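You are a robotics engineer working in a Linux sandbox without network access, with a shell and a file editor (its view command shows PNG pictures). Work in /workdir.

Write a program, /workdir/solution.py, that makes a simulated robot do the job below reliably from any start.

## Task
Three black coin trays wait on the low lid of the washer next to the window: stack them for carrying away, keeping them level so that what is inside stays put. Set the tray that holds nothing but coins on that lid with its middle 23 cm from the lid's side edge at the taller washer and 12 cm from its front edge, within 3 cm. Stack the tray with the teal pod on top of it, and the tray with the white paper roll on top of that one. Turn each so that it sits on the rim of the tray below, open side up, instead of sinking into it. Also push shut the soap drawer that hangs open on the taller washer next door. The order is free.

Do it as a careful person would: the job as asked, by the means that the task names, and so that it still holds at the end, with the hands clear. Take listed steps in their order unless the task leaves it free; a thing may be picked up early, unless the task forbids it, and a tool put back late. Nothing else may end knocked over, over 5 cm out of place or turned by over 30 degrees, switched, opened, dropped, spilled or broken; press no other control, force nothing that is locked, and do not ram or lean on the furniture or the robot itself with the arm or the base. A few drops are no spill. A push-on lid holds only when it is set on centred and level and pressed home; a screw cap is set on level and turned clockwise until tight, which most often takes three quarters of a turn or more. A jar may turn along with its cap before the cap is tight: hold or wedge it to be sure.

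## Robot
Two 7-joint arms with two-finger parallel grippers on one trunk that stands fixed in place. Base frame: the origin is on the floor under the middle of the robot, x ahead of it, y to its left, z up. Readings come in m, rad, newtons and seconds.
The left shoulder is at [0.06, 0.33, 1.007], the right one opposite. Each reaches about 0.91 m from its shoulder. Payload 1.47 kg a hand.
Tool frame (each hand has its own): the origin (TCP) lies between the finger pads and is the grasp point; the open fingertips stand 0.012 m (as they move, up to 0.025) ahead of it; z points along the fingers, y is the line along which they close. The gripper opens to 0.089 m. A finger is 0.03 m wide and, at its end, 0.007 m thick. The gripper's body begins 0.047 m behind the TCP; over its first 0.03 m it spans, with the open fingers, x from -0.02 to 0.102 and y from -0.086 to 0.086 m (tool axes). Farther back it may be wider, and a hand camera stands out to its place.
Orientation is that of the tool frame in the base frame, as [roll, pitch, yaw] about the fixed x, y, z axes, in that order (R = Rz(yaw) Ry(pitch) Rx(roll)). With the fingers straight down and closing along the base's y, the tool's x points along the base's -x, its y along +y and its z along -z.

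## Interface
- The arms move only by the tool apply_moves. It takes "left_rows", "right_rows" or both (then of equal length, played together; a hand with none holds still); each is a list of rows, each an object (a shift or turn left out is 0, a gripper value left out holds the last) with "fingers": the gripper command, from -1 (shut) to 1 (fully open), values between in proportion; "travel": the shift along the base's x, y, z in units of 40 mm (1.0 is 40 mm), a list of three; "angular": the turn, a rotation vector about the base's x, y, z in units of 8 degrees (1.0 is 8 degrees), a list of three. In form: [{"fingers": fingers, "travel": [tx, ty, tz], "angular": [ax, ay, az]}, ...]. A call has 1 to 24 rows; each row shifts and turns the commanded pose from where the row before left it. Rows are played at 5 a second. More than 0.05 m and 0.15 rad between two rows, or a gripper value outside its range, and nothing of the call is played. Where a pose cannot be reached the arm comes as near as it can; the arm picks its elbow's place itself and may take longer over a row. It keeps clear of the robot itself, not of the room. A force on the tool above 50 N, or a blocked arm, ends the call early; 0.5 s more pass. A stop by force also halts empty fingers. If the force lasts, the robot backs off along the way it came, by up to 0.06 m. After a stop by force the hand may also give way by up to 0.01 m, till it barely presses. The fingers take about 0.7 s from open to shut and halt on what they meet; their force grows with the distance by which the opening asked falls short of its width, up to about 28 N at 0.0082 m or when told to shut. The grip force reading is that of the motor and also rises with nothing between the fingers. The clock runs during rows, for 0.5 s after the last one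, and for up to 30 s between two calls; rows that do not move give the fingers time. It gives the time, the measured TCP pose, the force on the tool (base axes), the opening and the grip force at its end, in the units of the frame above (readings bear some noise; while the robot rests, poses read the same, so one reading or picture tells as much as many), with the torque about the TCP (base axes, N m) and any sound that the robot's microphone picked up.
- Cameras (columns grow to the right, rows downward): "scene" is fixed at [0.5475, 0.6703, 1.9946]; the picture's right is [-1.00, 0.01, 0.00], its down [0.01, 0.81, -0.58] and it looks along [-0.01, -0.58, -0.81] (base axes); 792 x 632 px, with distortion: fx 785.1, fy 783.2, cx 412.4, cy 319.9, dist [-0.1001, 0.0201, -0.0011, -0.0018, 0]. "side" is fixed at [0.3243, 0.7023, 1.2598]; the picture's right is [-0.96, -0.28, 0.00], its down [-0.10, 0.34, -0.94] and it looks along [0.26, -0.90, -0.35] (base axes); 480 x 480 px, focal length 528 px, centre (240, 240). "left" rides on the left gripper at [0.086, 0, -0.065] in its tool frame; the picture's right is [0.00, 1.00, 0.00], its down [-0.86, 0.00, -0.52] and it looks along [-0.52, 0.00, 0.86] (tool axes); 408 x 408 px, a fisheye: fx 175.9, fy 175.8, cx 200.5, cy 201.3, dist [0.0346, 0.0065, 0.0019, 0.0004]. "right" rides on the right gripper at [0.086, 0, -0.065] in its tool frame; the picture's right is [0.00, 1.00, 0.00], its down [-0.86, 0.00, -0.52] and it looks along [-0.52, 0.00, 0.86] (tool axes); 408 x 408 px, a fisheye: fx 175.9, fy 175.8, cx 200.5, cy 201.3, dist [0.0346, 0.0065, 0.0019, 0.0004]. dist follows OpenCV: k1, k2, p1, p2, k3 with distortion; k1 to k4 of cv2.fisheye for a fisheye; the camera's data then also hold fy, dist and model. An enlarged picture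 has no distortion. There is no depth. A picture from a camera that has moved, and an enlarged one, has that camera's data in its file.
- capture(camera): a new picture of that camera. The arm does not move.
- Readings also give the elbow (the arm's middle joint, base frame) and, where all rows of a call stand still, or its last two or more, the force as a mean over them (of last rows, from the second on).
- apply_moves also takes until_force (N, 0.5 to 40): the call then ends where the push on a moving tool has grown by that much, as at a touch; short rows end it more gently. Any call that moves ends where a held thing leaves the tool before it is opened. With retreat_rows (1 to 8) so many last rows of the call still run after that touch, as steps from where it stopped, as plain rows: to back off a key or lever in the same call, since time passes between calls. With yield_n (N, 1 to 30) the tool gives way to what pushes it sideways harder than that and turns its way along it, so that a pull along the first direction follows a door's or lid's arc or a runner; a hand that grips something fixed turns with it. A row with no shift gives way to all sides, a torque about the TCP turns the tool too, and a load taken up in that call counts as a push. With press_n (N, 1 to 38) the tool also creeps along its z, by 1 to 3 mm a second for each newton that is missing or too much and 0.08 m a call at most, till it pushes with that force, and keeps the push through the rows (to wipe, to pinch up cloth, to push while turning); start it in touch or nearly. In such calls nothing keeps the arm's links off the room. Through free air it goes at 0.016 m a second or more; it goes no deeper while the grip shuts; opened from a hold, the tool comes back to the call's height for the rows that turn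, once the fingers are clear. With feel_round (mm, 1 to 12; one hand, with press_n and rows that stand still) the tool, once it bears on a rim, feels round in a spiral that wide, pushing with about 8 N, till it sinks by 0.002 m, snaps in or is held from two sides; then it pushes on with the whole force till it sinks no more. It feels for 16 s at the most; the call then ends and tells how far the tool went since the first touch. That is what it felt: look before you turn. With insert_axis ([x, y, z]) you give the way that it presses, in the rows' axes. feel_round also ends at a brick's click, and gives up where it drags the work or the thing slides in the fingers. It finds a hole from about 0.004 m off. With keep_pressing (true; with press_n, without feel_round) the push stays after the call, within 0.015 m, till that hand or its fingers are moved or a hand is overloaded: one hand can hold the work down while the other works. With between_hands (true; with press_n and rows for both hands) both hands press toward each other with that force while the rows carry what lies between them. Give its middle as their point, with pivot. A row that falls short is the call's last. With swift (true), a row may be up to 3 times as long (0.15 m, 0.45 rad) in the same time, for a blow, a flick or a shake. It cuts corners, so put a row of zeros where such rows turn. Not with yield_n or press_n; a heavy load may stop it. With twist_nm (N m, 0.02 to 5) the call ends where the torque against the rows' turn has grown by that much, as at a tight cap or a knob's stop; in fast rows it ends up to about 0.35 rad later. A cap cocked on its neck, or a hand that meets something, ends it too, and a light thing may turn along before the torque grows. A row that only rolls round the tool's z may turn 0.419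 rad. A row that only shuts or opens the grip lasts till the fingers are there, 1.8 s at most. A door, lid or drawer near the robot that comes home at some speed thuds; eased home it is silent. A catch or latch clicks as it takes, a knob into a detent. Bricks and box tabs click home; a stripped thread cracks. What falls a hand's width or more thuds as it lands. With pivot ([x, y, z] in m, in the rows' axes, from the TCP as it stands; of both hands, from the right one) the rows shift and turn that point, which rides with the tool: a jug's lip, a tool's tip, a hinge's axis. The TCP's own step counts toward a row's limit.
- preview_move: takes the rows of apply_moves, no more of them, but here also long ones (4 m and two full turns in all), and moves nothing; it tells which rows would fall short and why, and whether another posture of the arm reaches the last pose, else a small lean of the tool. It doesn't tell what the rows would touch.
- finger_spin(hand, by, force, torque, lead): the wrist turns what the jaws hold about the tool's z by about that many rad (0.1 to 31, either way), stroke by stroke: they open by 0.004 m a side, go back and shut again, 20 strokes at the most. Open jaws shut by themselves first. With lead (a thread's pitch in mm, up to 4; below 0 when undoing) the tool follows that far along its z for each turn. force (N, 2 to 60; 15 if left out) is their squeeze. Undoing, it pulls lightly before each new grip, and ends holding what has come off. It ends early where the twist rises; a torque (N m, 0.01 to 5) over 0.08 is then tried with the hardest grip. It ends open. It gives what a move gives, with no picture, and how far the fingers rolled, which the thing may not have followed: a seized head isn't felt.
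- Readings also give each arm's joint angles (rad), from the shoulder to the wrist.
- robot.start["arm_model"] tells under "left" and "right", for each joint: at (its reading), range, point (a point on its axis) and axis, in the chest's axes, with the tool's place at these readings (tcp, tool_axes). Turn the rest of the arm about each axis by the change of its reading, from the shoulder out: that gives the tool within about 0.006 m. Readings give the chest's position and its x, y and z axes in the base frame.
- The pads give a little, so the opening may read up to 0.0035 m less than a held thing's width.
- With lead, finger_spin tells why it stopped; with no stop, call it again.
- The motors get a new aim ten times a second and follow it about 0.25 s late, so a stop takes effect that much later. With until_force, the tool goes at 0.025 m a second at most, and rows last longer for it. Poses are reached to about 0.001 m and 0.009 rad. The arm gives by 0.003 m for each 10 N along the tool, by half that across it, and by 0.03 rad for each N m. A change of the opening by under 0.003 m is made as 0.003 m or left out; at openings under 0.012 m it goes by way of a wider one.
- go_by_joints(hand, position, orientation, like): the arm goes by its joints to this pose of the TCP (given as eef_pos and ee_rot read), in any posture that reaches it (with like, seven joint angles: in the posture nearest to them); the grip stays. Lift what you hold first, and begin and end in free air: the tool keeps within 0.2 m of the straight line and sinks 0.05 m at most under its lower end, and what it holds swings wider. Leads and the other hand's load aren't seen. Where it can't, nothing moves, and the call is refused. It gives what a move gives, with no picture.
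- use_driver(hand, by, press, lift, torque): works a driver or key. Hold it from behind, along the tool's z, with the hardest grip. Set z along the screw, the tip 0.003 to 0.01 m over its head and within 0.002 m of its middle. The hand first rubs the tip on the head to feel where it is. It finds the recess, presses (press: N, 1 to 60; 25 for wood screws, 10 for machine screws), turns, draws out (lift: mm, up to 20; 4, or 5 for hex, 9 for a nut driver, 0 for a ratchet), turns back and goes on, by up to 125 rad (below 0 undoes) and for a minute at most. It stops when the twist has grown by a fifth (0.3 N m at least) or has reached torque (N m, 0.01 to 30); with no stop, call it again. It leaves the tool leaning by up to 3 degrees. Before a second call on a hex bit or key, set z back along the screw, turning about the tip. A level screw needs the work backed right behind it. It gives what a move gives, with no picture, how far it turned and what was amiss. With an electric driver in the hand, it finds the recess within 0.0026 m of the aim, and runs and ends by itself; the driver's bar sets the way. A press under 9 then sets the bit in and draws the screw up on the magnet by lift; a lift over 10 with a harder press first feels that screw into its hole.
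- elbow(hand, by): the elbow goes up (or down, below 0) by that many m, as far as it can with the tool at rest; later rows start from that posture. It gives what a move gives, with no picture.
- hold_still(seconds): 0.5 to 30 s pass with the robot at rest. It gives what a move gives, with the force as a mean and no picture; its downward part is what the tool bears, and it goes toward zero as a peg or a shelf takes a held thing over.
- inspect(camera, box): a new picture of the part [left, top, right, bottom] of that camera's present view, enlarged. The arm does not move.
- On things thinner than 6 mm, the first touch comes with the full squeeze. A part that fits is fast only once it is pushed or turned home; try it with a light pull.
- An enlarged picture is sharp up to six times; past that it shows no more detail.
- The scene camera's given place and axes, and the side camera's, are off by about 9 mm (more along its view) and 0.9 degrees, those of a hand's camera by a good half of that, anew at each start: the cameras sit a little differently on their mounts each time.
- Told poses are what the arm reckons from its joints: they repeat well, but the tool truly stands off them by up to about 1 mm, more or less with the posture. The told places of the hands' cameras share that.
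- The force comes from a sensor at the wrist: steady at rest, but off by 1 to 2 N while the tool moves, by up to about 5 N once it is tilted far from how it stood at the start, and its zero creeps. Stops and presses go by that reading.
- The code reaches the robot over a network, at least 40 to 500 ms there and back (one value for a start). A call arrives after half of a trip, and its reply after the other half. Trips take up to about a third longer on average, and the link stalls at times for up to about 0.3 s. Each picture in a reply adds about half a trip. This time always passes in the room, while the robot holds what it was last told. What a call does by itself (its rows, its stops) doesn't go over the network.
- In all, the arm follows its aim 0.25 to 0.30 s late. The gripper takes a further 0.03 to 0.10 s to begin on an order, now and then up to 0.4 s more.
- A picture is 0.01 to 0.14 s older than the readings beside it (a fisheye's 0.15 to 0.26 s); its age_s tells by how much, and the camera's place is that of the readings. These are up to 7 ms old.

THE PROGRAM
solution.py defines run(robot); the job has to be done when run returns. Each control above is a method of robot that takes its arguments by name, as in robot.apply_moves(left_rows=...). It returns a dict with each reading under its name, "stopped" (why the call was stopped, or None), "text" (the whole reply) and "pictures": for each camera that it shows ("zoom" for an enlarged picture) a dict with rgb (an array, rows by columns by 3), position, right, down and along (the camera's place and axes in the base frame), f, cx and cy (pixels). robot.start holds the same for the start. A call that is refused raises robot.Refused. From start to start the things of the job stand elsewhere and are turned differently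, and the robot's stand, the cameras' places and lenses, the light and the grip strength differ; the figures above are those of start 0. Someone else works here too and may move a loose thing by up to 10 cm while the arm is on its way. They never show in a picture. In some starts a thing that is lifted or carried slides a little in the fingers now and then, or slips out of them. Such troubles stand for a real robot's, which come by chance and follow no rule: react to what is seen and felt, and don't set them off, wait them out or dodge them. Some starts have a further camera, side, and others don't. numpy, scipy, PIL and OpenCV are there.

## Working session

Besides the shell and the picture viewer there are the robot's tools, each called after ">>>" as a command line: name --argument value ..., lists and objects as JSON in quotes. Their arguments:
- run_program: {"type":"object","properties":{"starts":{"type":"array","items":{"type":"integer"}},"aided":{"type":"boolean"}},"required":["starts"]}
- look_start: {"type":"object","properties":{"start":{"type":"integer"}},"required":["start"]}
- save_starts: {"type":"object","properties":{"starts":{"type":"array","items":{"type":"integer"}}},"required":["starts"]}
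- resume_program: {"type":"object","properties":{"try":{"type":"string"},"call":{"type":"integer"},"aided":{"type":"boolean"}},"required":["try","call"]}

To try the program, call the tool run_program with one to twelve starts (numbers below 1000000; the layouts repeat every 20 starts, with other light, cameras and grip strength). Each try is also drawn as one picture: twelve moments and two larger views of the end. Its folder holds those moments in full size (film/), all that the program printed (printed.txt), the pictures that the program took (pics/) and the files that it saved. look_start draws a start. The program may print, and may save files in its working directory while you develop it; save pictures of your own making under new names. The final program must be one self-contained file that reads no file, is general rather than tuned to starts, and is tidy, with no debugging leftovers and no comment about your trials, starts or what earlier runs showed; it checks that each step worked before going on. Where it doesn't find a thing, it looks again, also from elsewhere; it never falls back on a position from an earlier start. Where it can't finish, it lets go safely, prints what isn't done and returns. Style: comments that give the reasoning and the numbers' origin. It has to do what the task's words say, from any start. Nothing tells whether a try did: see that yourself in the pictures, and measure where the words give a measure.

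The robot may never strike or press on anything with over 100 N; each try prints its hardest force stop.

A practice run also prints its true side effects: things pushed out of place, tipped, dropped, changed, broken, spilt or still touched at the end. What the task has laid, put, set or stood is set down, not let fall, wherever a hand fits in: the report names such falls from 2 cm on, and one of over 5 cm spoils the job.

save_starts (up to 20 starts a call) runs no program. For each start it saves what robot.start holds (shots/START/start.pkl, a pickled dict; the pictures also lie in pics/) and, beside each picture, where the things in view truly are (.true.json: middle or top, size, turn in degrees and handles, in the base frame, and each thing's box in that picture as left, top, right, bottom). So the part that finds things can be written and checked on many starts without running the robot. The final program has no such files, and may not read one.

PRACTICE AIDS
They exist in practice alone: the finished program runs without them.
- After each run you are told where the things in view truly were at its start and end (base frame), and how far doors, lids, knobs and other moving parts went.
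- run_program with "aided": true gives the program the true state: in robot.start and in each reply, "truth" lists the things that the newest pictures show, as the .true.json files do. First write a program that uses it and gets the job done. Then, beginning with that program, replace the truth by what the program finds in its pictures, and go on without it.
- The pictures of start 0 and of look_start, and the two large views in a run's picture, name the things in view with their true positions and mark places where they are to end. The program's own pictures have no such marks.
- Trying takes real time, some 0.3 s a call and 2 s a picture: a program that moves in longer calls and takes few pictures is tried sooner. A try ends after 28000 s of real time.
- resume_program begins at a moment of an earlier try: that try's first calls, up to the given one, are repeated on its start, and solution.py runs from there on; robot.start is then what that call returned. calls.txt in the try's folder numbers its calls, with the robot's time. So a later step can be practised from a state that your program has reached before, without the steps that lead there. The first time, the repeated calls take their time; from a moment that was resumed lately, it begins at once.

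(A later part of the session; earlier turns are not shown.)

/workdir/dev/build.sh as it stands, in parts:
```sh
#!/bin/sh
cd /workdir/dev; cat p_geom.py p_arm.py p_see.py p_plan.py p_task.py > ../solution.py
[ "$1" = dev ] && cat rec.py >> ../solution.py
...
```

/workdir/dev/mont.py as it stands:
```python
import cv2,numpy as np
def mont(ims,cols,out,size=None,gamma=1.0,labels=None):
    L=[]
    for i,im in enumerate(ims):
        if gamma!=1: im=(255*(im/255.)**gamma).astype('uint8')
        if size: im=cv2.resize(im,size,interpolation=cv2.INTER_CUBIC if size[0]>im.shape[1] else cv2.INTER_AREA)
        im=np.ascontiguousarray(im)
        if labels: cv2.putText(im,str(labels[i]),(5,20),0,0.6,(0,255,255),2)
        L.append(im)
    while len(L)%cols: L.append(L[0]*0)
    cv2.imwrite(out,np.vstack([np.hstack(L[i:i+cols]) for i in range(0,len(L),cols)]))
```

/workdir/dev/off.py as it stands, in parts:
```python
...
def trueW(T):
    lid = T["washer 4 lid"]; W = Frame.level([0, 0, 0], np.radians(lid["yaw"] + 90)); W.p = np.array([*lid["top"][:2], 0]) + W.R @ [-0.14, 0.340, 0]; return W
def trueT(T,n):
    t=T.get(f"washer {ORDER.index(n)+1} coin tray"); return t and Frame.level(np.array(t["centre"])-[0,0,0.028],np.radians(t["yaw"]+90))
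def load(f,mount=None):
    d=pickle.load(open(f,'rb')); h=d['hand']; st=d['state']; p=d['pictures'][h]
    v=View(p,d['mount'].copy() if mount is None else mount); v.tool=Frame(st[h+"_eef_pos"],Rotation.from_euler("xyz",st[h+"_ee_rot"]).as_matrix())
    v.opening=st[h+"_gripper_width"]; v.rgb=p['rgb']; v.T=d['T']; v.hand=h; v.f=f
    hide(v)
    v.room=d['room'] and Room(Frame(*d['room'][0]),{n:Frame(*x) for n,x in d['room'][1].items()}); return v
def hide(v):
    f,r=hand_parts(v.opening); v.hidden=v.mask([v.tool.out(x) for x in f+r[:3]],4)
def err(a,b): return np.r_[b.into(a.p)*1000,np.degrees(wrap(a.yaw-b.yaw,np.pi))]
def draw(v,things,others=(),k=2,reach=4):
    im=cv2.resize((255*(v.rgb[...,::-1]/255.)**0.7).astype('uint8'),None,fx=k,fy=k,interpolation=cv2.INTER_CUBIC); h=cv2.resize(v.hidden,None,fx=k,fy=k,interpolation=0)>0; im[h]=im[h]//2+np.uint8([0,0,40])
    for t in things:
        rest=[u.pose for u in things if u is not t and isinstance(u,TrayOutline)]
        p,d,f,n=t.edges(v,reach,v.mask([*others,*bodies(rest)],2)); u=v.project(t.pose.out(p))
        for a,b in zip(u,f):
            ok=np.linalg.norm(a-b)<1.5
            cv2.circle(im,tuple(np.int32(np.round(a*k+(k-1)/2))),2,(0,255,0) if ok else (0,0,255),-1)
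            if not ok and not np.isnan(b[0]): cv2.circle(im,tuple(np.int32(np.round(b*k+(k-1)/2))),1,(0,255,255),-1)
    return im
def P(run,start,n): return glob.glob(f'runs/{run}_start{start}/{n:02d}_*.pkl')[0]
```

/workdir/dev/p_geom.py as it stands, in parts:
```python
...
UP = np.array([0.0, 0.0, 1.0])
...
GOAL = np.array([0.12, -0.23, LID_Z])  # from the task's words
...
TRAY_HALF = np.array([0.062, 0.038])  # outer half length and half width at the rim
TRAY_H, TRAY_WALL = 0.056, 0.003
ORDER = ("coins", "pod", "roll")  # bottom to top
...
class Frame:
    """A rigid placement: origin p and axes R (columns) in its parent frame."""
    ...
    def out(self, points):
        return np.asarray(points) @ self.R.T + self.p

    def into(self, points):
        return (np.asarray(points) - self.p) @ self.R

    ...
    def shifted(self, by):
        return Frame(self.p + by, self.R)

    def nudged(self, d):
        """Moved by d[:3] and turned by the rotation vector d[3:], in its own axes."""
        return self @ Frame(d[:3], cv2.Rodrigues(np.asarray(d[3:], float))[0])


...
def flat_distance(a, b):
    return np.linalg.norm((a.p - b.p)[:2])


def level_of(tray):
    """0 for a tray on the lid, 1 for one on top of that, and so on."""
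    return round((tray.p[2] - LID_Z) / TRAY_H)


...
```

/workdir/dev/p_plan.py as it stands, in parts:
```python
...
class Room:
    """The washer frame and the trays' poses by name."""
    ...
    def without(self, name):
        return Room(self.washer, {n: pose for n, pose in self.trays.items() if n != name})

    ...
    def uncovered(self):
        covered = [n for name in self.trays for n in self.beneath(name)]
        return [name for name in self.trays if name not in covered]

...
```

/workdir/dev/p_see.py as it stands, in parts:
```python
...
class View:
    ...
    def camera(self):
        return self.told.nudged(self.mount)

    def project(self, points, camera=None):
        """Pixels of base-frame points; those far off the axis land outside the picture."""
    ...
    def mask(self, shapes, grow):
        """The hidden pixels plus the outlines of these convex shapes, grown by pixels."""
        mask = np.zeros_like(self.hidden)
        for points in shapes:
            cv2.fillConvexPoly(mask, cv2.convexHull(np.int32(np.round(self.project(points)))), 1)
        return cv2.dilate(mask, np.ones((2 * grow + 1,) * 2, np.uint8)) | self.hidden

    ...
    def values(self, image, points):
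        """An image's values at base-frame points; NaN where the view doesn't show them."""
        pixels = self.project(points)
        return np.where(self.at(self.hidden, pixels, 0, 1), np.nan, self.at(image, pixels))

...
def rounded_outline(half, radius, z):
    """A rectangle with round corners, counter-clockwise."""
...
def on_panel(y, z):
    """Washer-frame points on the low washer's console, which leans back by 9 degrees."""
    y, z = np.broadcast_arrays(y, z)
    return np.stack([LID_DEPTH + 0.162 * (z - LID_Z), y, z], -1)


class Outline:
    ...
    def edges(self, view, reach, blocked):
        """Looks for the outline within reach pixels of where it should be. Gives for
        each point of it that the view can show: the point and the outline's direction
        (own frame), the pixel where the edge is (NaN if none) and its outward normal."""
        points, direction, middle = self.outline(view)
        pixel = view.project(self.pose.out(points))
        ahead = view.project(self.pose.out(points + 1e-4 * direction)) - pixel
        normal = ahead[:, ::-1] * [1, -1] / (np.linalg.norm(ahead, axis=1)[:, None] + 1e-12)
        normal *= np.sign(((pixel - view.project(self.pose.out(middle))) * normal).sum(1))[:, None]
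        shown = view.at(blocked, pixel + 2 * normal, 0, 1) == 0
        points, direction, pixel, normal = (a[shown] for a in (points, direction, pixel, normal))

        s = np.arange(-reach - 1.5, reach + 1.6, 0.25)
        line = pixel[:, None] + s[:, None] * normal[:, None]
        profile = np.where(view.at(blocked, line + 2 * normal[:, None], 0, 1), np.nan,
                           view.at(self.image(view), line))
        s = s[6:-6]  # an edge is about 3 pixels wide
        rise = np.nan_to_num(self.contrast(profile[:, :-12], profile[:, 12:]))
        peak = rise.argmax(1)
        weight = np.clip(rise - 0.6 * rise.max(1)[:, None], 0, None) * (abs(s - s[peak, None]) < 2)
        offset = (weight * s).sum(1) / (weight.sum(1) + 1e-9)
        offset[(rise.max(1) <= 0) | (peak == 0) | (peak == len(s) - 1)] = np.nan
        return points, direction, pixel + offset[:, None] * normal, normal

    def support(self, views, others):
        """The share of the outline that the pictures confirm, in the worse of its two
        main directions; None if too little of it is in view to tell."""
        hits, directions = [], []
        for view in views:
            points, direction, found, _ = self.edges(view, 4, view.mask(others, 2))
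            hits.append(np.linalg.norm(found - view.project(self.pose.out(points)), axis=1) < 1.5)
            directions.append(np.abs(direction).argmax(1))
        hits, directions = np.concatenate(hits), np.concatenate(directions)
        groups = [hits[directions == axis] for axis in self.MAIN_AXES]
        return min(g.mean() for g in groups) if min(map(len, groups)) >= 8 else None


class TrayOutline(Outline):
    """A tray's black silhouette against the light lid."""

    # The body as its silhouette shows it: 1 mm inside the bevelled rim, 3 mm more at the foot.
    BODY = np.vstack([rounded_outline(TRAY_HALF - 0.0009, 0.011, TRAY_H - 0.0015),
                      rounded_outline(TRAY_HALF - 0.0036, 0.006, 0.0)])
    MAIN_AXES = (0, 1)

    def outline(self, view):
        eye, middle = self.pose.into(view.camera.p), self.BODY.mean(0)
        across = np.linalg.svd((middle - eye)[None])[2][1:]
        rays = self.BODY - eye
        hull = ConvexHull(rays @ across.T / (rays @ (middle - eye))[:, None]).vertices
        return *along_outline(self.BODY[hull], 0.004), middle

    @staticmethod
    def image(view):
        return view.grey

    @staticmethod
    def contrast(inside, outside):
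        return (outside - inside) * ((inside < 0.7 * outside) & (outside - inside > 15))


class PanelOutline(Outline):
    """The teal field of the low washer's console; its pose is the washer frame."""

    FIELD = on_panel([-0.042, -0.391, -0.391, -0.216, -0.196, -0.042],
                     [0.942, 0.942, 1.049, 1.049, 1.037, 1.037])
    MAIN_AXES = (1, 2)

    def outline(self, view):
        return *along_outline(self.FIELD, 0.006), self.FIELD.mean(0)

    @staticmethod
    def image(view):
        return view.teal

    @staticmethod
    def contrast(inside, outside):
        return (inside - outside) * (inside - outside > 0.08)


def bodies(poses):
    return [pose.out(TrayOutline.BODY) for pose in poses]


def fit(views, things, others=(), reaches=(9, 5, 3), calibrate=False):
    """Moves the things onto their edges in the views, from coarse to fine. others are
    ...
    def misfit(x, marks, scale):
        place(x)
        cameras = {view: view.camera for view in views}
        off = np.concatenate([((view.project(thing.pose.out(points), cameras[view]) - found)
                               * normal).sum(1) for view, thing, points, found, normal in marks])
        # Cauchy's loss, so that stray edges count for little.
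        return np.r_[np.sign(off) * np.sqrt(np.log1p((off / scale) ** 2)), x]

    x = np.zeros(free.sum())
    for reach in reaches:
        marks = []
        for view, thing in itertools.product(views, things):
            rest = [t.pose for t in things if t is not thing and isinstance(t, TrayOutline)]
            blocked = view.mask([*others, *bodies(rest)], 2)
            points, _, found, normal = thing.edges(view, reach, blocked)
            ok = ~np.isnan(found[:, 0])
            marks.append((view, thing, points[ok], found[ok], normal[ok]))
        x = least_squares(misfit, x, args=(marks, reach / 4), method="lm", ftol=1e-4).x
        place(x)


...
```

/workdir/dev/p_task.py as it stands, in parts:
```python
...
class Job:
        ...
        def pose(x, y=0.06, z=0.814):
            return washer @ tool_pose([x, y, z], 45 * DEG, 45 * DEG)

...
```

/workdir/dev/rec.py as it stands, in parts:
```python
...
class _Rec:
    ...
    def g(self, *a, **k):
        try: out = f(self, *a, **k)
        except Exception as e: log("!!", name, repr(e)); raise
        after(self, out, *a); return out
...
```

View /workdir/dev/m0.png

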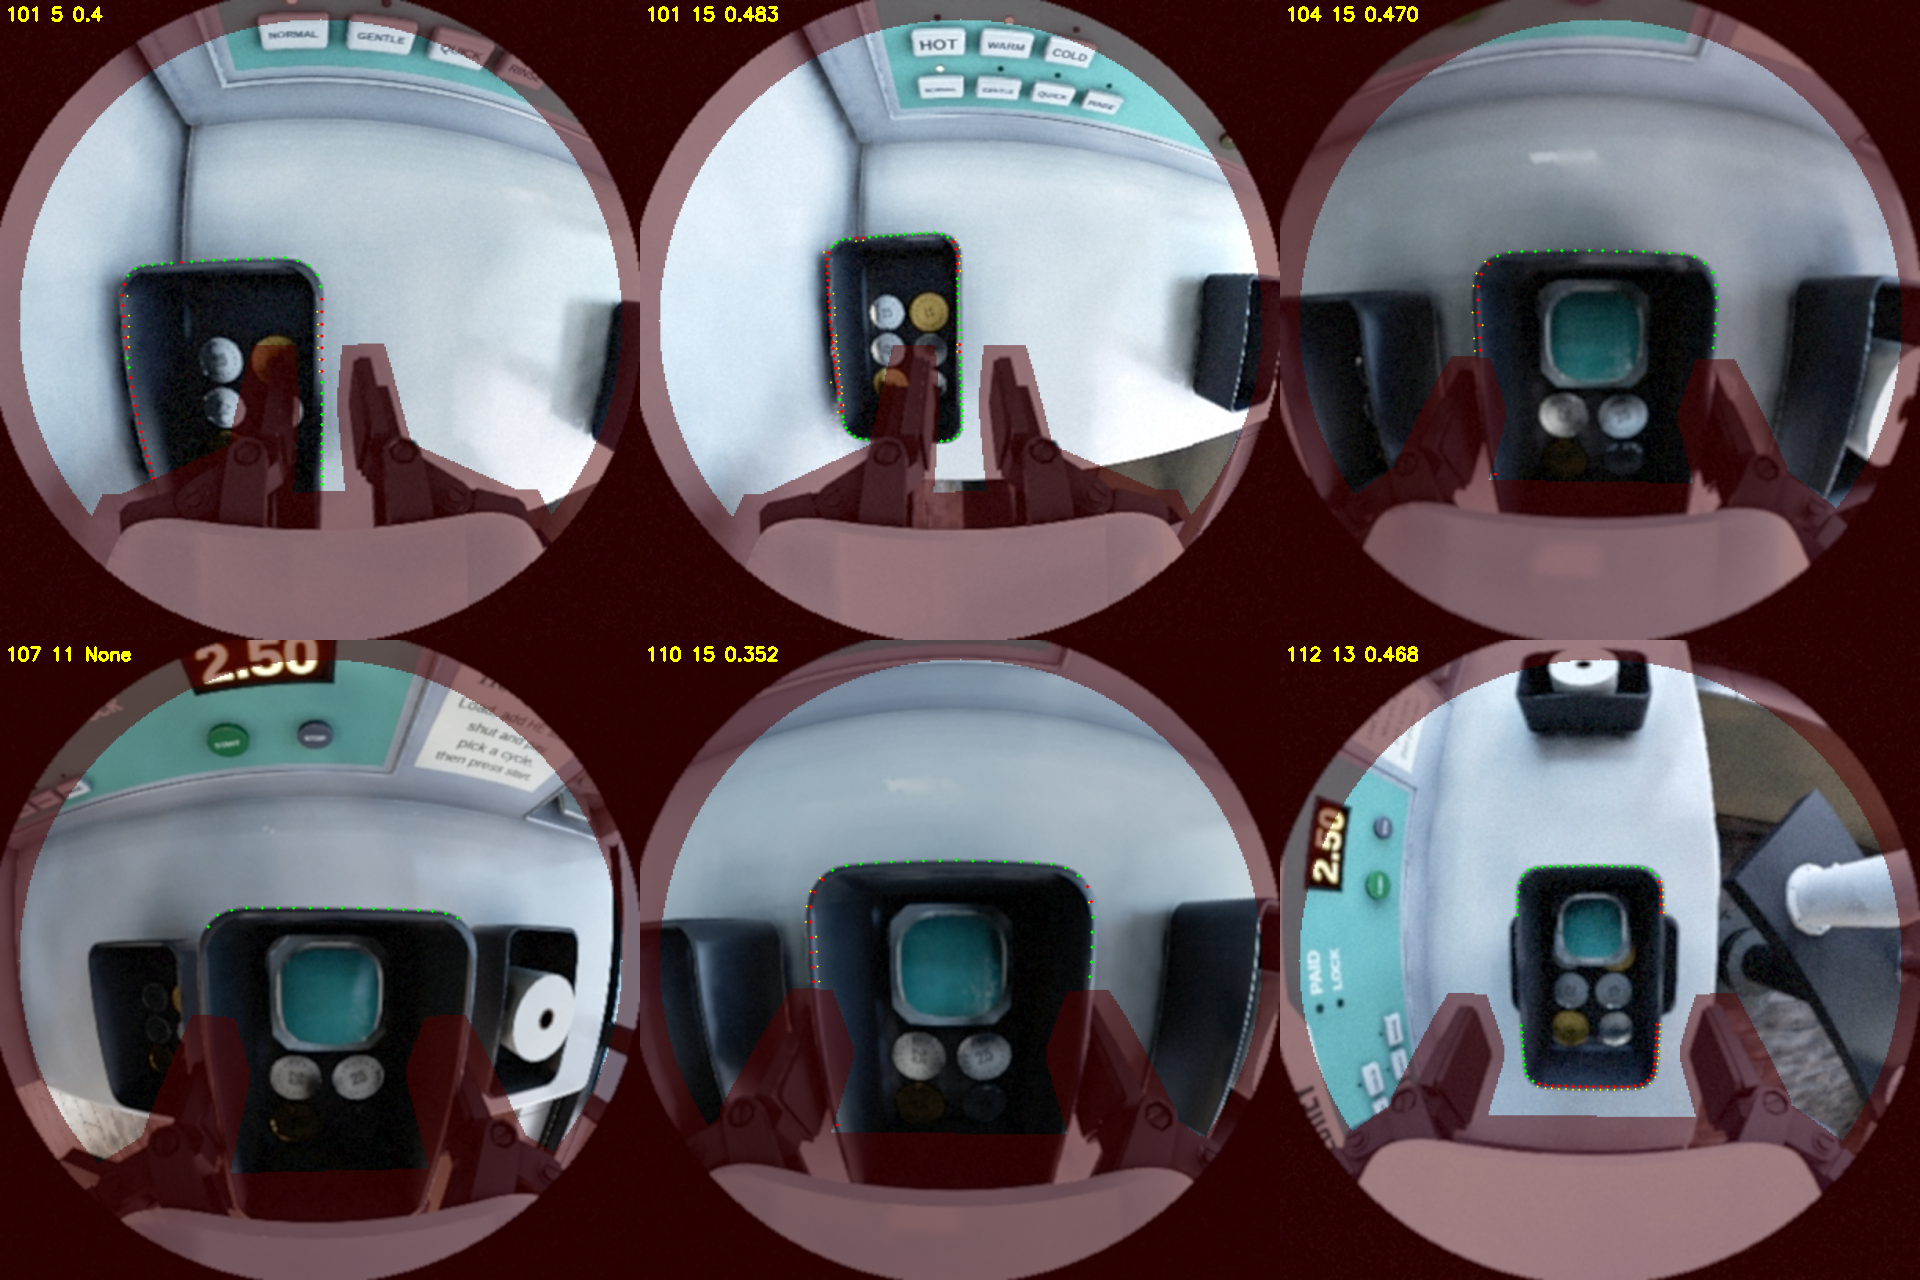

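```bash
cd /workdir; cat > dev/shape.py <<'E'
import sys; sys.path.insert(0,'dev')
from off import *
runs=sorted(glob.glob('runs/009_start*'))+sorted(glob.glob('runs/008_start*'))
D=[]
for r in runs:
    fs=sorted(glob.glob(r+'/*.pkl')); m=np.zeros(6); V=[]
    allv=[load(f) for f in fs]; allv=[v for v in allv if v.hand=='right']
    m[:]=allv[-1].mount
    use=allv[:3]+[v for v in allv[3:] if ('grasp' in v.f or 'carry' in v.f)][:7]
    for v in use: v.mount=m
    D.append((r,m,use))
def collect(reach):
    M=[]
    for k,(r,m,V) in enumerate(D):
        for iv,v in enumerate(V):
            tr={n:trueT(v.T,n) for n in ORDER}
            for n,p in tr.items():
                o=[q for a,q in tr.items() if a!=n]
                if any(q.p[2]>p.p[2]+0.02 and flat_distance(p,q)<0.07 for q in o): continue
                t=TrayOutline(p); pts,d,f,nr=t.edges(v,reach,v.mask(bodies(o),2)); ok=~np.isnan(f[:,0])
                if ok.sum()>5: M.append((k,v,'t',p,pts[ok],d[ok],f[ok],nr[ok]))
            t=PanelOutline(trueW(v.T)); pts,d,f,nr=t.edges(v,reach,v.mask(bodies(tr.values()),2)); ok=~np.isnan(f[:,0])
            if ok.sum()>5 and iv<3: M.append((k,v,'p',t.pose,pts[ok],d[ok],f[ok],nr[ok]))
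    return M
def deform(kind,pts,d,s):
    q=pts.copy()
    if kind=='t':
        h=pts[:,2]/0.0545
        q[:,0]*=1+(s[0]*h+s[1]*(1-h))/0.06; q[:,1]*=1+(s[2]*h+s[3]*(1-h))/0.036; q[:,2]+=s[4]*h
    else:
        u=(pts[:,1]+0.042)/-0.349; w=(pts[:,2]-0.942)/0.1
        q[:,0]+=s[5]+s[6]*w; q[:,1]+=s[7]*(1-u)+s[8]*u; q[:,2]+=s[9]*(1-w)+w*np.where(pts[:,1]<-0.206,s[10],s[11])
    return q
NS=14
def res(x,M,raw=False):
    s=x[:NS]*1e-3; out=[]
    for k,v,kind,p,pts,d,f,nr in M:
        cam=v.told.nudged(x[NS+6*k:NS+6*k+6]*1e-3)
        e=((v.project(p.out(deform(kind,pts,d,s)),cam)-f)*nr).sum(1)+(x[12] if kind=='t' else x[13]); out.append(e)
    if raw: return out
    e=np.concatenate(out); return np.r_[np.sign(e)*np.sqrt(np.log1p((e/0.7)**2)),x[:NS]/5]
from scipy.sparse import lil_matrix
x=np.r_[np.zeros(NS),np.concatenate([m*1000 for r,m,V in D])]
for it,reach in enumerate((6,4)):
    M=collect(reach); n=sum(len(a[4]) for a in M); S=lil_matrix((n+NS,len(x)),dtype=int); S[:,:NS]=1; i=0
    for a in M: S[i:i+len(a[4]),NS+6*a[0]:NS+6*a[0]+6]=1; i+=len(a[4])
    x=least_squares(res,x,args=(M,),jac_sparsity=S,max_nfev=25,tr_solver='lsmr').x
    for k,(r,m,V) in enumerate(D):
        m[:]=x[NS+6*k:NS+6*k+6]*1e-3
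        for v in V: hide(v)
    print(dict(zip('Ltop Lbot Wtop Wbot ztop px pslope py0 py1 pz0 pz1 pz2 tpx ppx'.split(),x[:NS].round(2).tolist())))
E=res(x,M,True)
for k,(r,m,V) in enumerate(D):
    et=np.concatenate([e for e,a in zip(E,M) if a[0]==k and a[2]=='t']); ep=np.concatenate([e for e,a in zip(E,M) if a[0]==k and a[2]=='p'])
    print(r[-3:],(m*1000).round(1),'tray med %.2f mad %.2f'%(np.median(et),np.median(abs(et))),'panel %.2f %.2f'%(np.median(ep),np.median(abs(ep))))
pickle.dump({r:m for r,m,V in D},open('dev/mounts.pkl','wb'))
# residual by side of tray and by top/bottom
import collections; B=collections.defaultdict(list)
for e,(k,v,kind,p,pts,d,f,nr) in zip(E,M):
    if kind!='t' or p.p[2]>0.92: continue
    W=trueW(v.T); q=(pts*[1,1,0])@p.R.T@W.R; dd=d@p.R.T@W.R
    for ee,a,b,z in zip(e,q,dd,pts[:,2]):
        if abs(b[0])>0.95: B[('+y' if a[1]>0 else '-y','top' if z>0.03 else 'bot')].append(ee)
        elif abs(b[1])>0.95: B[('+x' if a[0]>0 else '-x','top' if z>0.03 else 'bot')].append(ee)
for k,v in sorted(B.items()): print(k,len(v),np.percentile(v,[10,25,50,75,90]).round(2))
E
time python dev/shape.py
```

```text
{'Ltop': 0.8, 'Lbot': 1.49, 'Wtop': 0.82, 'Wbot': 1.11, 'ztop': 2.54, 'px': -0.46, 'pslope': -1.0, 'py0': 1.64, 'py1': 2.52, 'pz0': 2.84, 'pz1': 2.43, 'pz2': 2.09, 'tpx': -0.55, 'ppx': 0.37}
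{'Ltop': 0.83, 'Lbot': 1.31, 'Wtop': 0.8, 'Wbot': 0.88, 'ztop': 2.48, 'px': -0.16, 'pslope': -1.34, 'py0': 1.54, 'py1': 2.63, 'pz0': 2.81, 'pz1': 2.36, 'pz2': 2.06, 'tpx': -0.5, 'ppx': 0.43}
101 [ -3.6  -1.6  -1.8 -11.4   2.4   4. ] tray med 0.04 mad 0.37 panel 0.06 0.19
102 [ 3.9  5.  -4.3 -3.8  3.3 -5.8] tray med -0.02 mad 0.29 panel 0.05 0.22
103 [ 2.6 -2.2  7.  -3.5 -5.3 10.5] tray med 0.03 mad 0.36 panel -0.02 0.10
104 [ 3.4  0.4 -3.3 -8.7  2.4 -3.5] tray med 0.04 mad 0.32 panel 0.09 0.23
105 [ 2.2  3.2 -2.2 -6.4  2.2 -9.4] tray med -0.07 mad 0.34 panel -0.06 0.14
106 [  4.8   1.5 -11.5   8.7  -3.    4.5] tray med -0.11 mad 0.31 panel -0.09 0.18
107 [-6.5 -7.2  7.4  7.7 -3.4 -1.8] tray med 0.00 mad 0.29 panel 0.01 0.17
108 [ -0.2  -1.3  -1.4 -13.5   4.4  -9.3] tray med -0.00 mad 0.28 panel 0.05 0.16
109 [ 4.9  0.4  0.9 -4.5  3.9  9.1] tray med 0.08 mad 0.37 panel 0.05 0.19
110 [ 2.4  4.5 10.1 -8.9  3.5  0.8] tray med 0.02 mad 0.38 panel 0.07 0.20
112 [ 2.7  4.5 -2.2  8.7  0.   8.5] tray med 0.13 mad 0.35 panel 0.09 0.18
117 [  1.7  -3.1  -1.5  14.1   4.4 -12.3] tray med 0.04 mad 0.37 panel -0.05 0.18
100 [-2.5  1.5 -2.   2.   7.   7. ] tray med -0.02 mad 0.31 panel -0.04 0.20
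119 [ 2.7  0.7 13.5  4.4 -3.2  2. ] tray med -0.04 mad 0.32 panel -0.11 0.15
('+x', 'bot') 78 [-1.14 -0.74  0.01  0.51  1.33]
('+x', 'top') 4262 [-0.33 -0.14  0.04  0.26  0.48]
('+y', 'bot') 2909 [-2.77 -1.88 -0.41  0.47  1.46]
('+y', 'top') 3838 [-0.58 -0.26  0.    0.46  3.4 ]
('-x', 'bot') 1826 [-0.44 -0.16  0.23  0.65  1.06]
('-x', 'top') 1544 [-0.44 -0.24 -0.06  0.17  0.43]
('-y', 'bot') 1363 [-0.2  -0.01  0.14  0.32  0.58]
('-y', 'top') 4470 [-0.65 -0.32 -0.04  0.29  1.21]
real	0m22.363s
user	0m25.791s
sys	0m0.624s
```

```bash
cd /workdir; cat > dev/ed.py <<'E'
def sub(f,a,b):
    f='/workdir/dev/'+f; s=open(f).read(); assert s.count(a)==1,(s.count(a),a); open(f,'w').write(s.replace(a,b))
E
python - <<'E'
import sys; sys.path.insert(0,'dev')
from ed import sub
sub('p_see.py',"leans back by 9 degrees","leans back by 8.5 degrees"); sub('p_see.py',"0.162 * (z","0.149 * (z")
sub('p_see.py',"""[-0.042, -0.391, -0.391, -0.216, -0.196, -0.042],
                     [0.942, 0.942, 1.049, 1.049, 1.037, 1.037])""","""[-0.040, -0.390, -0.390, -0.214, -0.194, -0.040],
                     [0.944, 0.944, 1.052, 1.052, 1.040, 1.040])""")
sub('p_see.py',"""    # The body as its silhouette shows it: 1 mm inside the bevelled rim, 3 mm more at the foot.
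    BODY = np.vstack([rounded_outline(TRAY_HALF - 0.0009, 0.011, TRAY_H - 0.0015),
                      rounded_outline(TRAY_HALF - 0.0036, 0.006, 0.0)])""","""    # The body as its silhouette shows it: just inside the bevelled rim, and narrower at the foot.
    BODY = np.vstack([rounded_outline(TRAY_HALF - 0.0005, 0.011, TRAY_H + 0.001),
                      rounded_outline(TRAY_HALF - 0.0032, 0.006, 0.0)])""")
sub('p_see.py',"""(own frame), the pixel where the edge is (NaN if none) and its outward normal.\"\"\"""","""(own frame), the pixel where the edge is (NaN if none), its outward normal and its
        contrast.\"\"\"""")
sub('p_see.py',"return points, direction, pixel + offset[:, None] * normal, normal","return points, direction, pixel + offset[:, None] * normal, normal, rise.max(1)")
sub('p_see.py',"""        main directions; None if too little of it is in view to tell.\"\"\"
        hits, directions = [], []
        for view in views:
            points, direction, found, _ = self.edges(view, 4, view.mask(others, 2))
            hits.append(np.linalg.norm(found - view.project(self.pose.out(points)), axis=1) < 1.5)
            directions.append(np.abs(direction).argmax(1))
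        hits, directions = np.concatenate(hits), np.concatenate(directions)
        groups = [hits[directions == axis] for axis in self.MAIN_AXES]
        return min(g.mean() for g in groups) if min(map(len, groups)) >= 8 else None
""","""        main directions; None if too little of it is in view to tell.\"\"\"
        hits, directions = [], []
        for view in views:
            points, direction, found, *_ = self.edges(view, 7, view.mask(others, 2))
            points = self.pose.out(points)
            # A pixel for the blur, and 2.5 mm for glints on the rim and the shadow at the foot.
            slack = 1 + 0.0025 * view.focal[0] / np.linalg.norm(points - view.camera.p, axis=1)
            hits.append(np.linalg.norm(found - view.project(points), axis=1) < slack)
            directions.append(np.abs(direction).argmax(1))
        hits, directions = np.concatenate(hits), np.concatenate(directions)
        groups = [hits[directions == axis] for axis in self.MAIN_AXES]
        return min((group.mean() for group in groups if len(group) >= 8), default=None)
""")
sub('p_see.py',"""                               * normal).sum(1) for view, thing, points, found, normal in marks])
        # Cauchy's loss, so that stray edges count for little.
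        return np.r_[np.sign(off) * np.sqrt(np.log1p((off / scale) ** 2)), x]
""","""                               * normal).sum(1) for view, thing, points, found, normal, _ in marks])
        weight = np.concatenate([mark[-1] for mark in marks])
        # Cauchy's loss, so that stray edges count for little.
        return np.r_[weight * np.sign(off) * np.sqrt(np.log1p((off / scale) ** 2)), x]
""")
sub('p_see.py',"""            points, _, found, normal = thing.edges(view, reach, blocked)
            ok = ~np.isnan(found[:, 0])
            marks.append((view, thing, points[ok], found[ok], normal[ok]))
""","""            points, _, found, normal, contrast = thing.edges(view, reach, blocked)
            ok = ~np.isnan(found[:, 0])
            # Faint edges are those in shadow, and shadows displace them.
            weight = (contrast[ok] / contrast.max(initial=0.01)) ** POW
            marks.append((view, thing, points[ok], found[ok], normal[ok], weight))
""")
sub('off.py',"p,d,f,n=t.edges","p,d,f,n,_=t.edges")
sub('off.py',"0.340","0.3405"); sub('rec.py',"0.340","0.3405")
E
cat > dev/cal2.py <<'E'
import sys; sys.path.insert(0,'dev')
import off
from off import *
TM=pickle.load(open('dev/mounts.pkl','rb'))
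data=[]
for r in TM:
    V=[load(f) for f in sorted(glob.glob(r+'/*.pkl'))[:24]]; data.append((r,[v for v in V if v.hand=='right']))
def bias(m,t):
    # apparent shift (tool x,y,z) of a point 0.16 m along the view
    p=np.array([0,0.02,0.16]); I=Frame([0,0,0],np.eye(3)); return (I.nudged(m).out(I.nudged(t).into(p))-p)*1000
for POW in (0,0.5,1,2):
  off.POW=POW; A=[];Bs=[];E=[]
  for r,V in data:
    m=np.zeros(6); S=V[:3]
    for v in S: v.mount=m
    W=trueW(S[0].T); Pn=PanelOutline(S[0].room.washer); fit(S,[Pn],(),(14,8,4),calibrate=True); A.append(bias(m,TM[r]))
    tr=[TrayOutline(trueT(S[0].T,n).shifted([0.003,0.003,0])) for n in ORDER]
    for t in tr: fit(S,[t])
    fit(S,[Pn,*tr],reaches=(3,2),calibrate=True); Bs.append(bias(m,TM[r]))
    E.append([err(t.pose,trueT(S[0].T,n)) for t,n in zip(tr,ORDER)])
  f=lambda X:(np.mean(X,0).round(2),np.std(X,0).round(2),np.abs(X).max(0).round(1))
  print(POW,'panel only',*f(A),'\n   joint',*f(Bs),'\n   trays',*f(np.vstack(E)[:,[0,1,3]]))
E
python dev/cal2.py
```

```text
0 panel only [-0.52 -0.56 -0.18] [1.13 0.63 0.57] [2.  1.9 1.5] 
   joint [ 0.85 -2.29 -2.  ] [1.64 1.34 1.02] [3.4 4.7 4. ] 
   trays [ 2.78 -0.9  -0.27] [2.03 2.51 0.41] [7.3 6.6 1.1]
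0.5 panel only [-0.51 -0.53 -0.06] [1.2  0.63 0.57] [2.1 1.9 1.4] 
   joint [ 0.08 -1.5  -1.67] [1.35 1.01 0.78] [2.5 3.3 3.2] 
   trays [ 1.77  0.27 -0.2 ] [1.48 2.02 0.4 ] [5.6 5.6 1.3]
1 panel only [-0.52 -0.51  0.  ] [1.26 0.63 0.58] [2.2 1.9 1.3] 
   joint [-0.19 -1.06 -1.45] [1.19 0.79 0.61] [2.3 2.4 2.7] 
   trays [ 1.16  0.73 -0.16] [1.16 1.74 0.39] [4.1 4.9 1.4]
2 panel only [-0.57 -0.48  0.07] [1.37 0.64 0.64] [2.4 2.  1.4] 
   joint [-0.25 -0.75 -1.27] [0.96 0.65 0.5 ] [1.8 1.8 2.2] 
   trays [ 0.66  0.89 -0.09] [0.95 1.34 0.33] [2.7 3.8 1.4]
```

```bash
cd /workdir; cat > dev/cal3.py <<'E'
import sys; sys.path.insert(0,'dev')
import off
from off import *
import collections
runs=sorted(glob.glob('runs/009_start*'))+sorted(glob.glob('runs/008_start*'))
data=[]
for r in runs:
    fs=sorted(glob.glob(r+'/*.pkl')); fs=fs[:30] if r[-3:] in('101','107') else fs
    data.append((r,[v for v in map(load,fs) if v.hand=='right']))
rng=np.random.default_rng(0)
f=lambda X:f"n{len(X)} mean {np.mean(X,0).round(1)} sd {np.std(X,0).round(1)} max {np.abs(X).max(0).round(1)}"
for POW in map(float,sys.argv[1:]):
  off.POW=POW; E=collections.defaultdict(list); S_=collections.defaultdict(list)
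  for r,V in data:
    m=np.zeros(6); S=V[:3]
    for v in V: v.mount=m
    Pn=PanelOutline(S[0].room.washer); fit(S,[Pn],(),(14,8,4),calibrate=True); W=trueW(S[0].T)
    E['washer'].append(np.r_[W.into(Pn.pose.out(GOAL))[:2]*1000-GOAL[:2]*1000,0,np.degrees(Pn.pose.yaw-W.yaw)])
    for v in V: hide(v)
    groups=[]; i=0
    while i<len(V):
        if 'look_over' in V[i].f: groups.append(V[i:i+3]); i+=3
        else: groups.append([V[i]]); i+=1
    for G in groups:
        v=G[0]; tr={n:trueT(G[-1].T,n) for n in ORDER}; room=Room(W,tr)
        if len(G)>1:
            for n in room.uncovered():
                t=TrayOutline(tr[n].nudged([.003,.003,0,0,0,.04])); fit(G,[t]); k='survey%d'%level_of(tr[n])
                E[k].append(err(t.pose,tr[n])); S_[k].append((t.support(G,[]),G[0].f))
                for dl in (-1,1):
                  if 0<=level_of(tr[n])+dl<=2:
                    t=TrayOutline(tr[n].shifted(UP*TRAY_H*dl)); fit(G,[t]); S_['false level'].append((t.support(G,[]),G[0].f))
            continue
        n=min(room.uncovered(),key=lambda n:np.linalg.norm(tr[n].p+UP*0.05-v.tool.p)); o=bodies(room.without(n).trays.values())
        kind=v.f.split('_')[-1][:-4]+('_low' if v.tool.p[2]-tr[n].p[2]<0.07 else '')
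        if 'hold' in kind:
            t=TrayOutline(tr[n].nudged([.002,.002,.005,0,0.02,0]),np.array([0.01,0.01,0.02,0.05,0.05,0.05])); fit([v],[t],o,(20,10,5,3))
            E['hold tilt'].append(np.r_[np.degrees(Rotation.from_matrix(tr[n].R.T@t.pose.R).as_rotvec()),0])
        else:
            t=TrayOutline(tr[n].nudged([.002,.002,0,0,0,.02])); fit([v],[t],o,(14,7,3))
            for _ in range(3):
                a=rng.uniform(0,6.3); d=rng.uniform(0.015,0.06); g=tr[n].nudged([d*np.cos(a),d*np.sin(a),0,0,0,rng.normal()*0.1])
                u=TrayOutline(g); fit([v],[u],o,(14,7,3))
                if flat_distance(u.pose,g)<0.008: S_['false '+kind].append((u.support([v],o) or 0,v.f))
        E[kind].append(err(t.pose,tr[n])); S_[kind].append((t.support([v],o) or -1,v.f))
  print('POW',POW)
  for k in sorted(E): print('  ',k,f(np.array(E[k])))
  for k in sorted(S_):
    s=sorted(S_[k],reverse='false' in k); print('   sup',k,len(s),'median %.2f'%np.median([a for a,b in s]),[(round(float(a),2),b[14:20]) for a,b in s[:5]])
E
time python dev/cal3.py 1 2
```

```text
POW 1.0
   carry n36 mean [0.6 0.6 0.  0.1] sd [0.8 1.3 0.  0.5] max [2.6 3.2 0.  0.8]
   grasp n58 mean [ 0.5  0.3  0.  -0. ] sd [0.7 1.3 0.  0.3] max [2.3 2.5 0.  0.8]
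   grasp_low n56 mean [ 0.5 -0.2  0.   0.1] sd [0.8 1.2 0.  0.3] max [3.2 2.5 0.  0.8]
   hold n1 mean [ 0.6 -1.7 -1.4 -0.1] sd [0. 0. 0. 0.] max [0.6 1.7 1.4 0.1]
   hold tilt n79 mean [0.1 0.6 0.1 0. ] sd [0.3 0.7 0.4 0. ] max [1.2 3.5 1.  0. ]
   hold_low n78 mean [0.1 0.4 0.5 0.1] sd [0.9 1.2 1.5 0.4] max [ 2.4  2.6 11.5  1. ]
   lid n1 mean [-1.2 -1.8  0.  -0.2] sd [0. 0. 0. 0.] max [1.2 1.8 0.  0.2]
   survey0 n97 mean [ 0.2  0.7  0.  -0.2] sd [1.  1.9 0.  0.5] max [2.9 4.3 0.  1.5]
   survey1 n4 mean [-1.9 -0.2  0.  -0.2] sd [0.9 0.4 0.  0.6] max [3.  0.6 0.  0.8]
   survey2 n15 mean [-0.2  1.1  0.  -0.1] sd [0.8 1.6 0.  0.5] max [1.9 4.  0.  0.9]
   washer n14 mean [0.1 0.3 0.  0.2] sd [0.9 2.  0.  0.3] max [1.9 3.7 0.  0.6]
   sup carry 36 median 1.00 [(0.8, '112/08'), (0.85, '110/28'), (0.88, '104/33'), (0.91, '108/28'), (0.94, '119/21')]
   sup false carry 26 median 0.03 [(0.59, '102/25'), (0.32, '109/08'), (0.28, '110/28'), (0.27, '106/08'), (0.26, '119/16')]
   sup false grasp 43 median 0.09 [(0.62, '109/09'), (0.57, '117/19'), (0.57, '103/13'), (0.52, '101/15'), (0.27, '108/09')]
   sup false grasp_low 87 median 0.00 [(0.56, '109/15'), (0.44, '112/05'), (0.38, '110/15'), (0.32, '107/10'), (0.31, '110/15')]
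   sup false level 120 median 0.17 [(0.52, '103/01'), (0.52, '103/05'), (0.51, '112/01'), (0.44, '117/01'), (0.42, '110/01')]
   sup grasp 58 median 0.94 [(0.63, '101/04'), (0.63, '101/15'), (0.63, '101/19'), (0.63, '101/24'), (0.63, '110/09')]
   sup grasp_low 56 median 1.00 [(0.53, '101/05'), (0.56, '101/30'), (0.58, '101/20'), (0.6, '101/10'), (0.62, '101/25')]
   sup hold 1 median 0.65 [(0.65, '107/17')]
   sup hold_low 78 median 1.00 [(0.5, '110/11'), (0.68, '103/10'), (0.71, '117/06'), (0.79, '101/11'), (0.93, '106/17')]
   sup lid 1 median 1.00 [(1.0, '107/30')]
   sup survey0 97 median 0.82 [(0.66, '110/16'), (0.68, '110/06'), (0.69, '110/16'), (0.71, '117/21'), (0.71, '117/16')]
   sup survey1 4 median 0.71 [(0.69, '104/26'), (0.7, '112/14'), (0.73, '108/16'), (0.76, '108/21')]
   sup survey2 15 median 0.56 [(0.47, '104/34'), (0.48, '110/29'), (0.51, '105/19'), (0.52, '109/19'), (0.53, '108/29')]
POW 2.0
   carry n36 mean [ 0.6  0.6  0.  -0. ] sd [0.8 1.4 0.  0.5] max [2.6 3.2 0.  0.8]
   grasp n58 mean [ 0.4  0.3  0.  -0.1] sd [0.7 1.4 0.  0.4] max [2.  2.6 0.  0.8]
   grasp_low n56 mean [ 0.5 -0.1  0.   0. ] sd [0.8 1.3 0.  0.4] max [3.2 2.6 0.  0.7]
   hold n1 mean [ 0.1 -1.5 -1.2 -0. ] sd [0. 0. 0. 0.] max [0.1 1.5 1.2 0. ]
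   hold tilt n79 mean [0.1 0.7 0.1 0. ] sd [0.2 0.7 0.4 0. ] max [1.  3.3 1.  0. ]
   hold_low n78 mean [0.  0.4 0.4 0.1] sd [0.8 1.3 0.9 0.4] max [2.2 2.7 2.7 1. ]
   lid n1 mean [-1.5 -1.9  0.  -0.3] sd [0. 0. 0. 0.] max [1.5 1.9 0.  0.3]
   survey0 n97 mean [-0.1  0.6  0.  -0.2] sd [1.  2.  0.  0.4] max [2.5 4.6 0.  1.7]
   survey1 n4 mean [-2.  -0.2  0.  -0.3] sd [0.8 0.4 0.  0.6] max [3.1 0.5 0.  0.8]
   survey2 n15 mean [-0.3  1.2  0.  -0.1] sd [0.8 1.7 0.  0.6] max [2.1 4.2 0.  1.2]
   washer n14 mean [0.1 0.3 0.  0.2] sd [0.9 2.1 0.  0.3] max [2.  3.9 0.  0.7]
   sup carry 36 median 1.00 [(0.85, '110/28'), (0.88, '104/33'), (0.91, '108/28'), (0.92, '112/08'), (0.94, '119/21')]
   sup false carry 25 median 0.03 [(0.68, '117/33'), (0.53, '100/18'), (0.44, '100/13'), (0.32, '104/33'), (0.28, '108/28')]
   sup false grasp 47 median 0.00 [(0.53, '108/19'), (0.48, '101/15'), (0.27, '112/04'), (0.27, '106/04'), (0.24, '103/13')]
   sup false grasp_low 101 median 0.00 [(0.75, '105/10'), (0.36, '107/10'), (0.31, '109/10'), (0.3, '117/15'), (0.29, '104/15')]
   sup false level 120 median 0.17 [(0.52, '103/01'), (0.52, '103/05'), (0.41, '106/01'), (0.4, '112/01'), (0.4, '104/01')]
   sup grasp 58 median 0.93 [(0.62, '101/04'), (0.63, '101/15'), (0.63, '101/19'), (0.63, '101/24'), (0.63, '110/09')]
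   sup grasp_low 56 median 1.00 [(0.53, '101/05'), (0.6, '101/10'), (0.6, '101/20'), (0.6, '101/30'), (0.62, '101/25')]
   sup hold 1 median 0.82 [(0.82, '107/17')]
   sup hold_low 78 median 1.00 [(0.5, '110/11'), (0.53, '101/11'), (0.68, '103/10'), (0.74, '117/06'), (0.93, '106/17')]
   sup lid 1 median 1.00 [(1.0, '107/30')]
   sup survey0 97 median 0.82 [(0.66, '110/16'), (0.67, '110/06'), (0.68, '110/16'), (0.69, '117/21'), (0.71, '104/26')]
   sup survey1 4 median 0.70 [(0.68, '112/14'), (0.68, '104/26'), (0.72, '108/16'), (0.76, '108/21')]
   sup survey2 15 median 0.56 [(0.47, '104/34'), (0.49, '110/29'), (0.51, '105/19'), (0.53, '109/19'), (0.54, '108/29')]
real	0m39.341s
user	0m38.632s
sys	0m0.675s
```

```bash
cd /workdir; cat > dev/v1.py <<'E'
import sys; sys.path.insert(0,'dev')
import off; off.POW=1.5
from off import *
ims=[];L=[]
TM=pickle.load(open('dev/mounts.pkl','rb'))
G=[load(P('009',104,n),TM['runs/009_start104']) for n in (34,35,36)]
t=TrayOutline(trueT(G[2].T,'roll')); fit(G,[t])
for v in G: ims.append(draw(v,[t],reach=7)); L.append(f'{t.support([v],[])}'[:4])
for s,n,name in [(110,11,'coins'),(101,5,'coins'),(110,9,'coins')]:
    v=load(P('009',s,n),TM[f'runs/009_start{s}']); t=TrayOutline(trueT(v.T,name)); o=bodies(v.room.without(name).trays.values()); fit([v],[t],o,(7,3))
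    ims.append(draw(v,[t],o,reach=7)); L.append(f'{s} {n} {t.support([v],o)}'[:12])
mont(ims,3,'dev/m0.png',size=(600,600),labels=L)
E
python dev/v1.py
```

```text
(no output)
```

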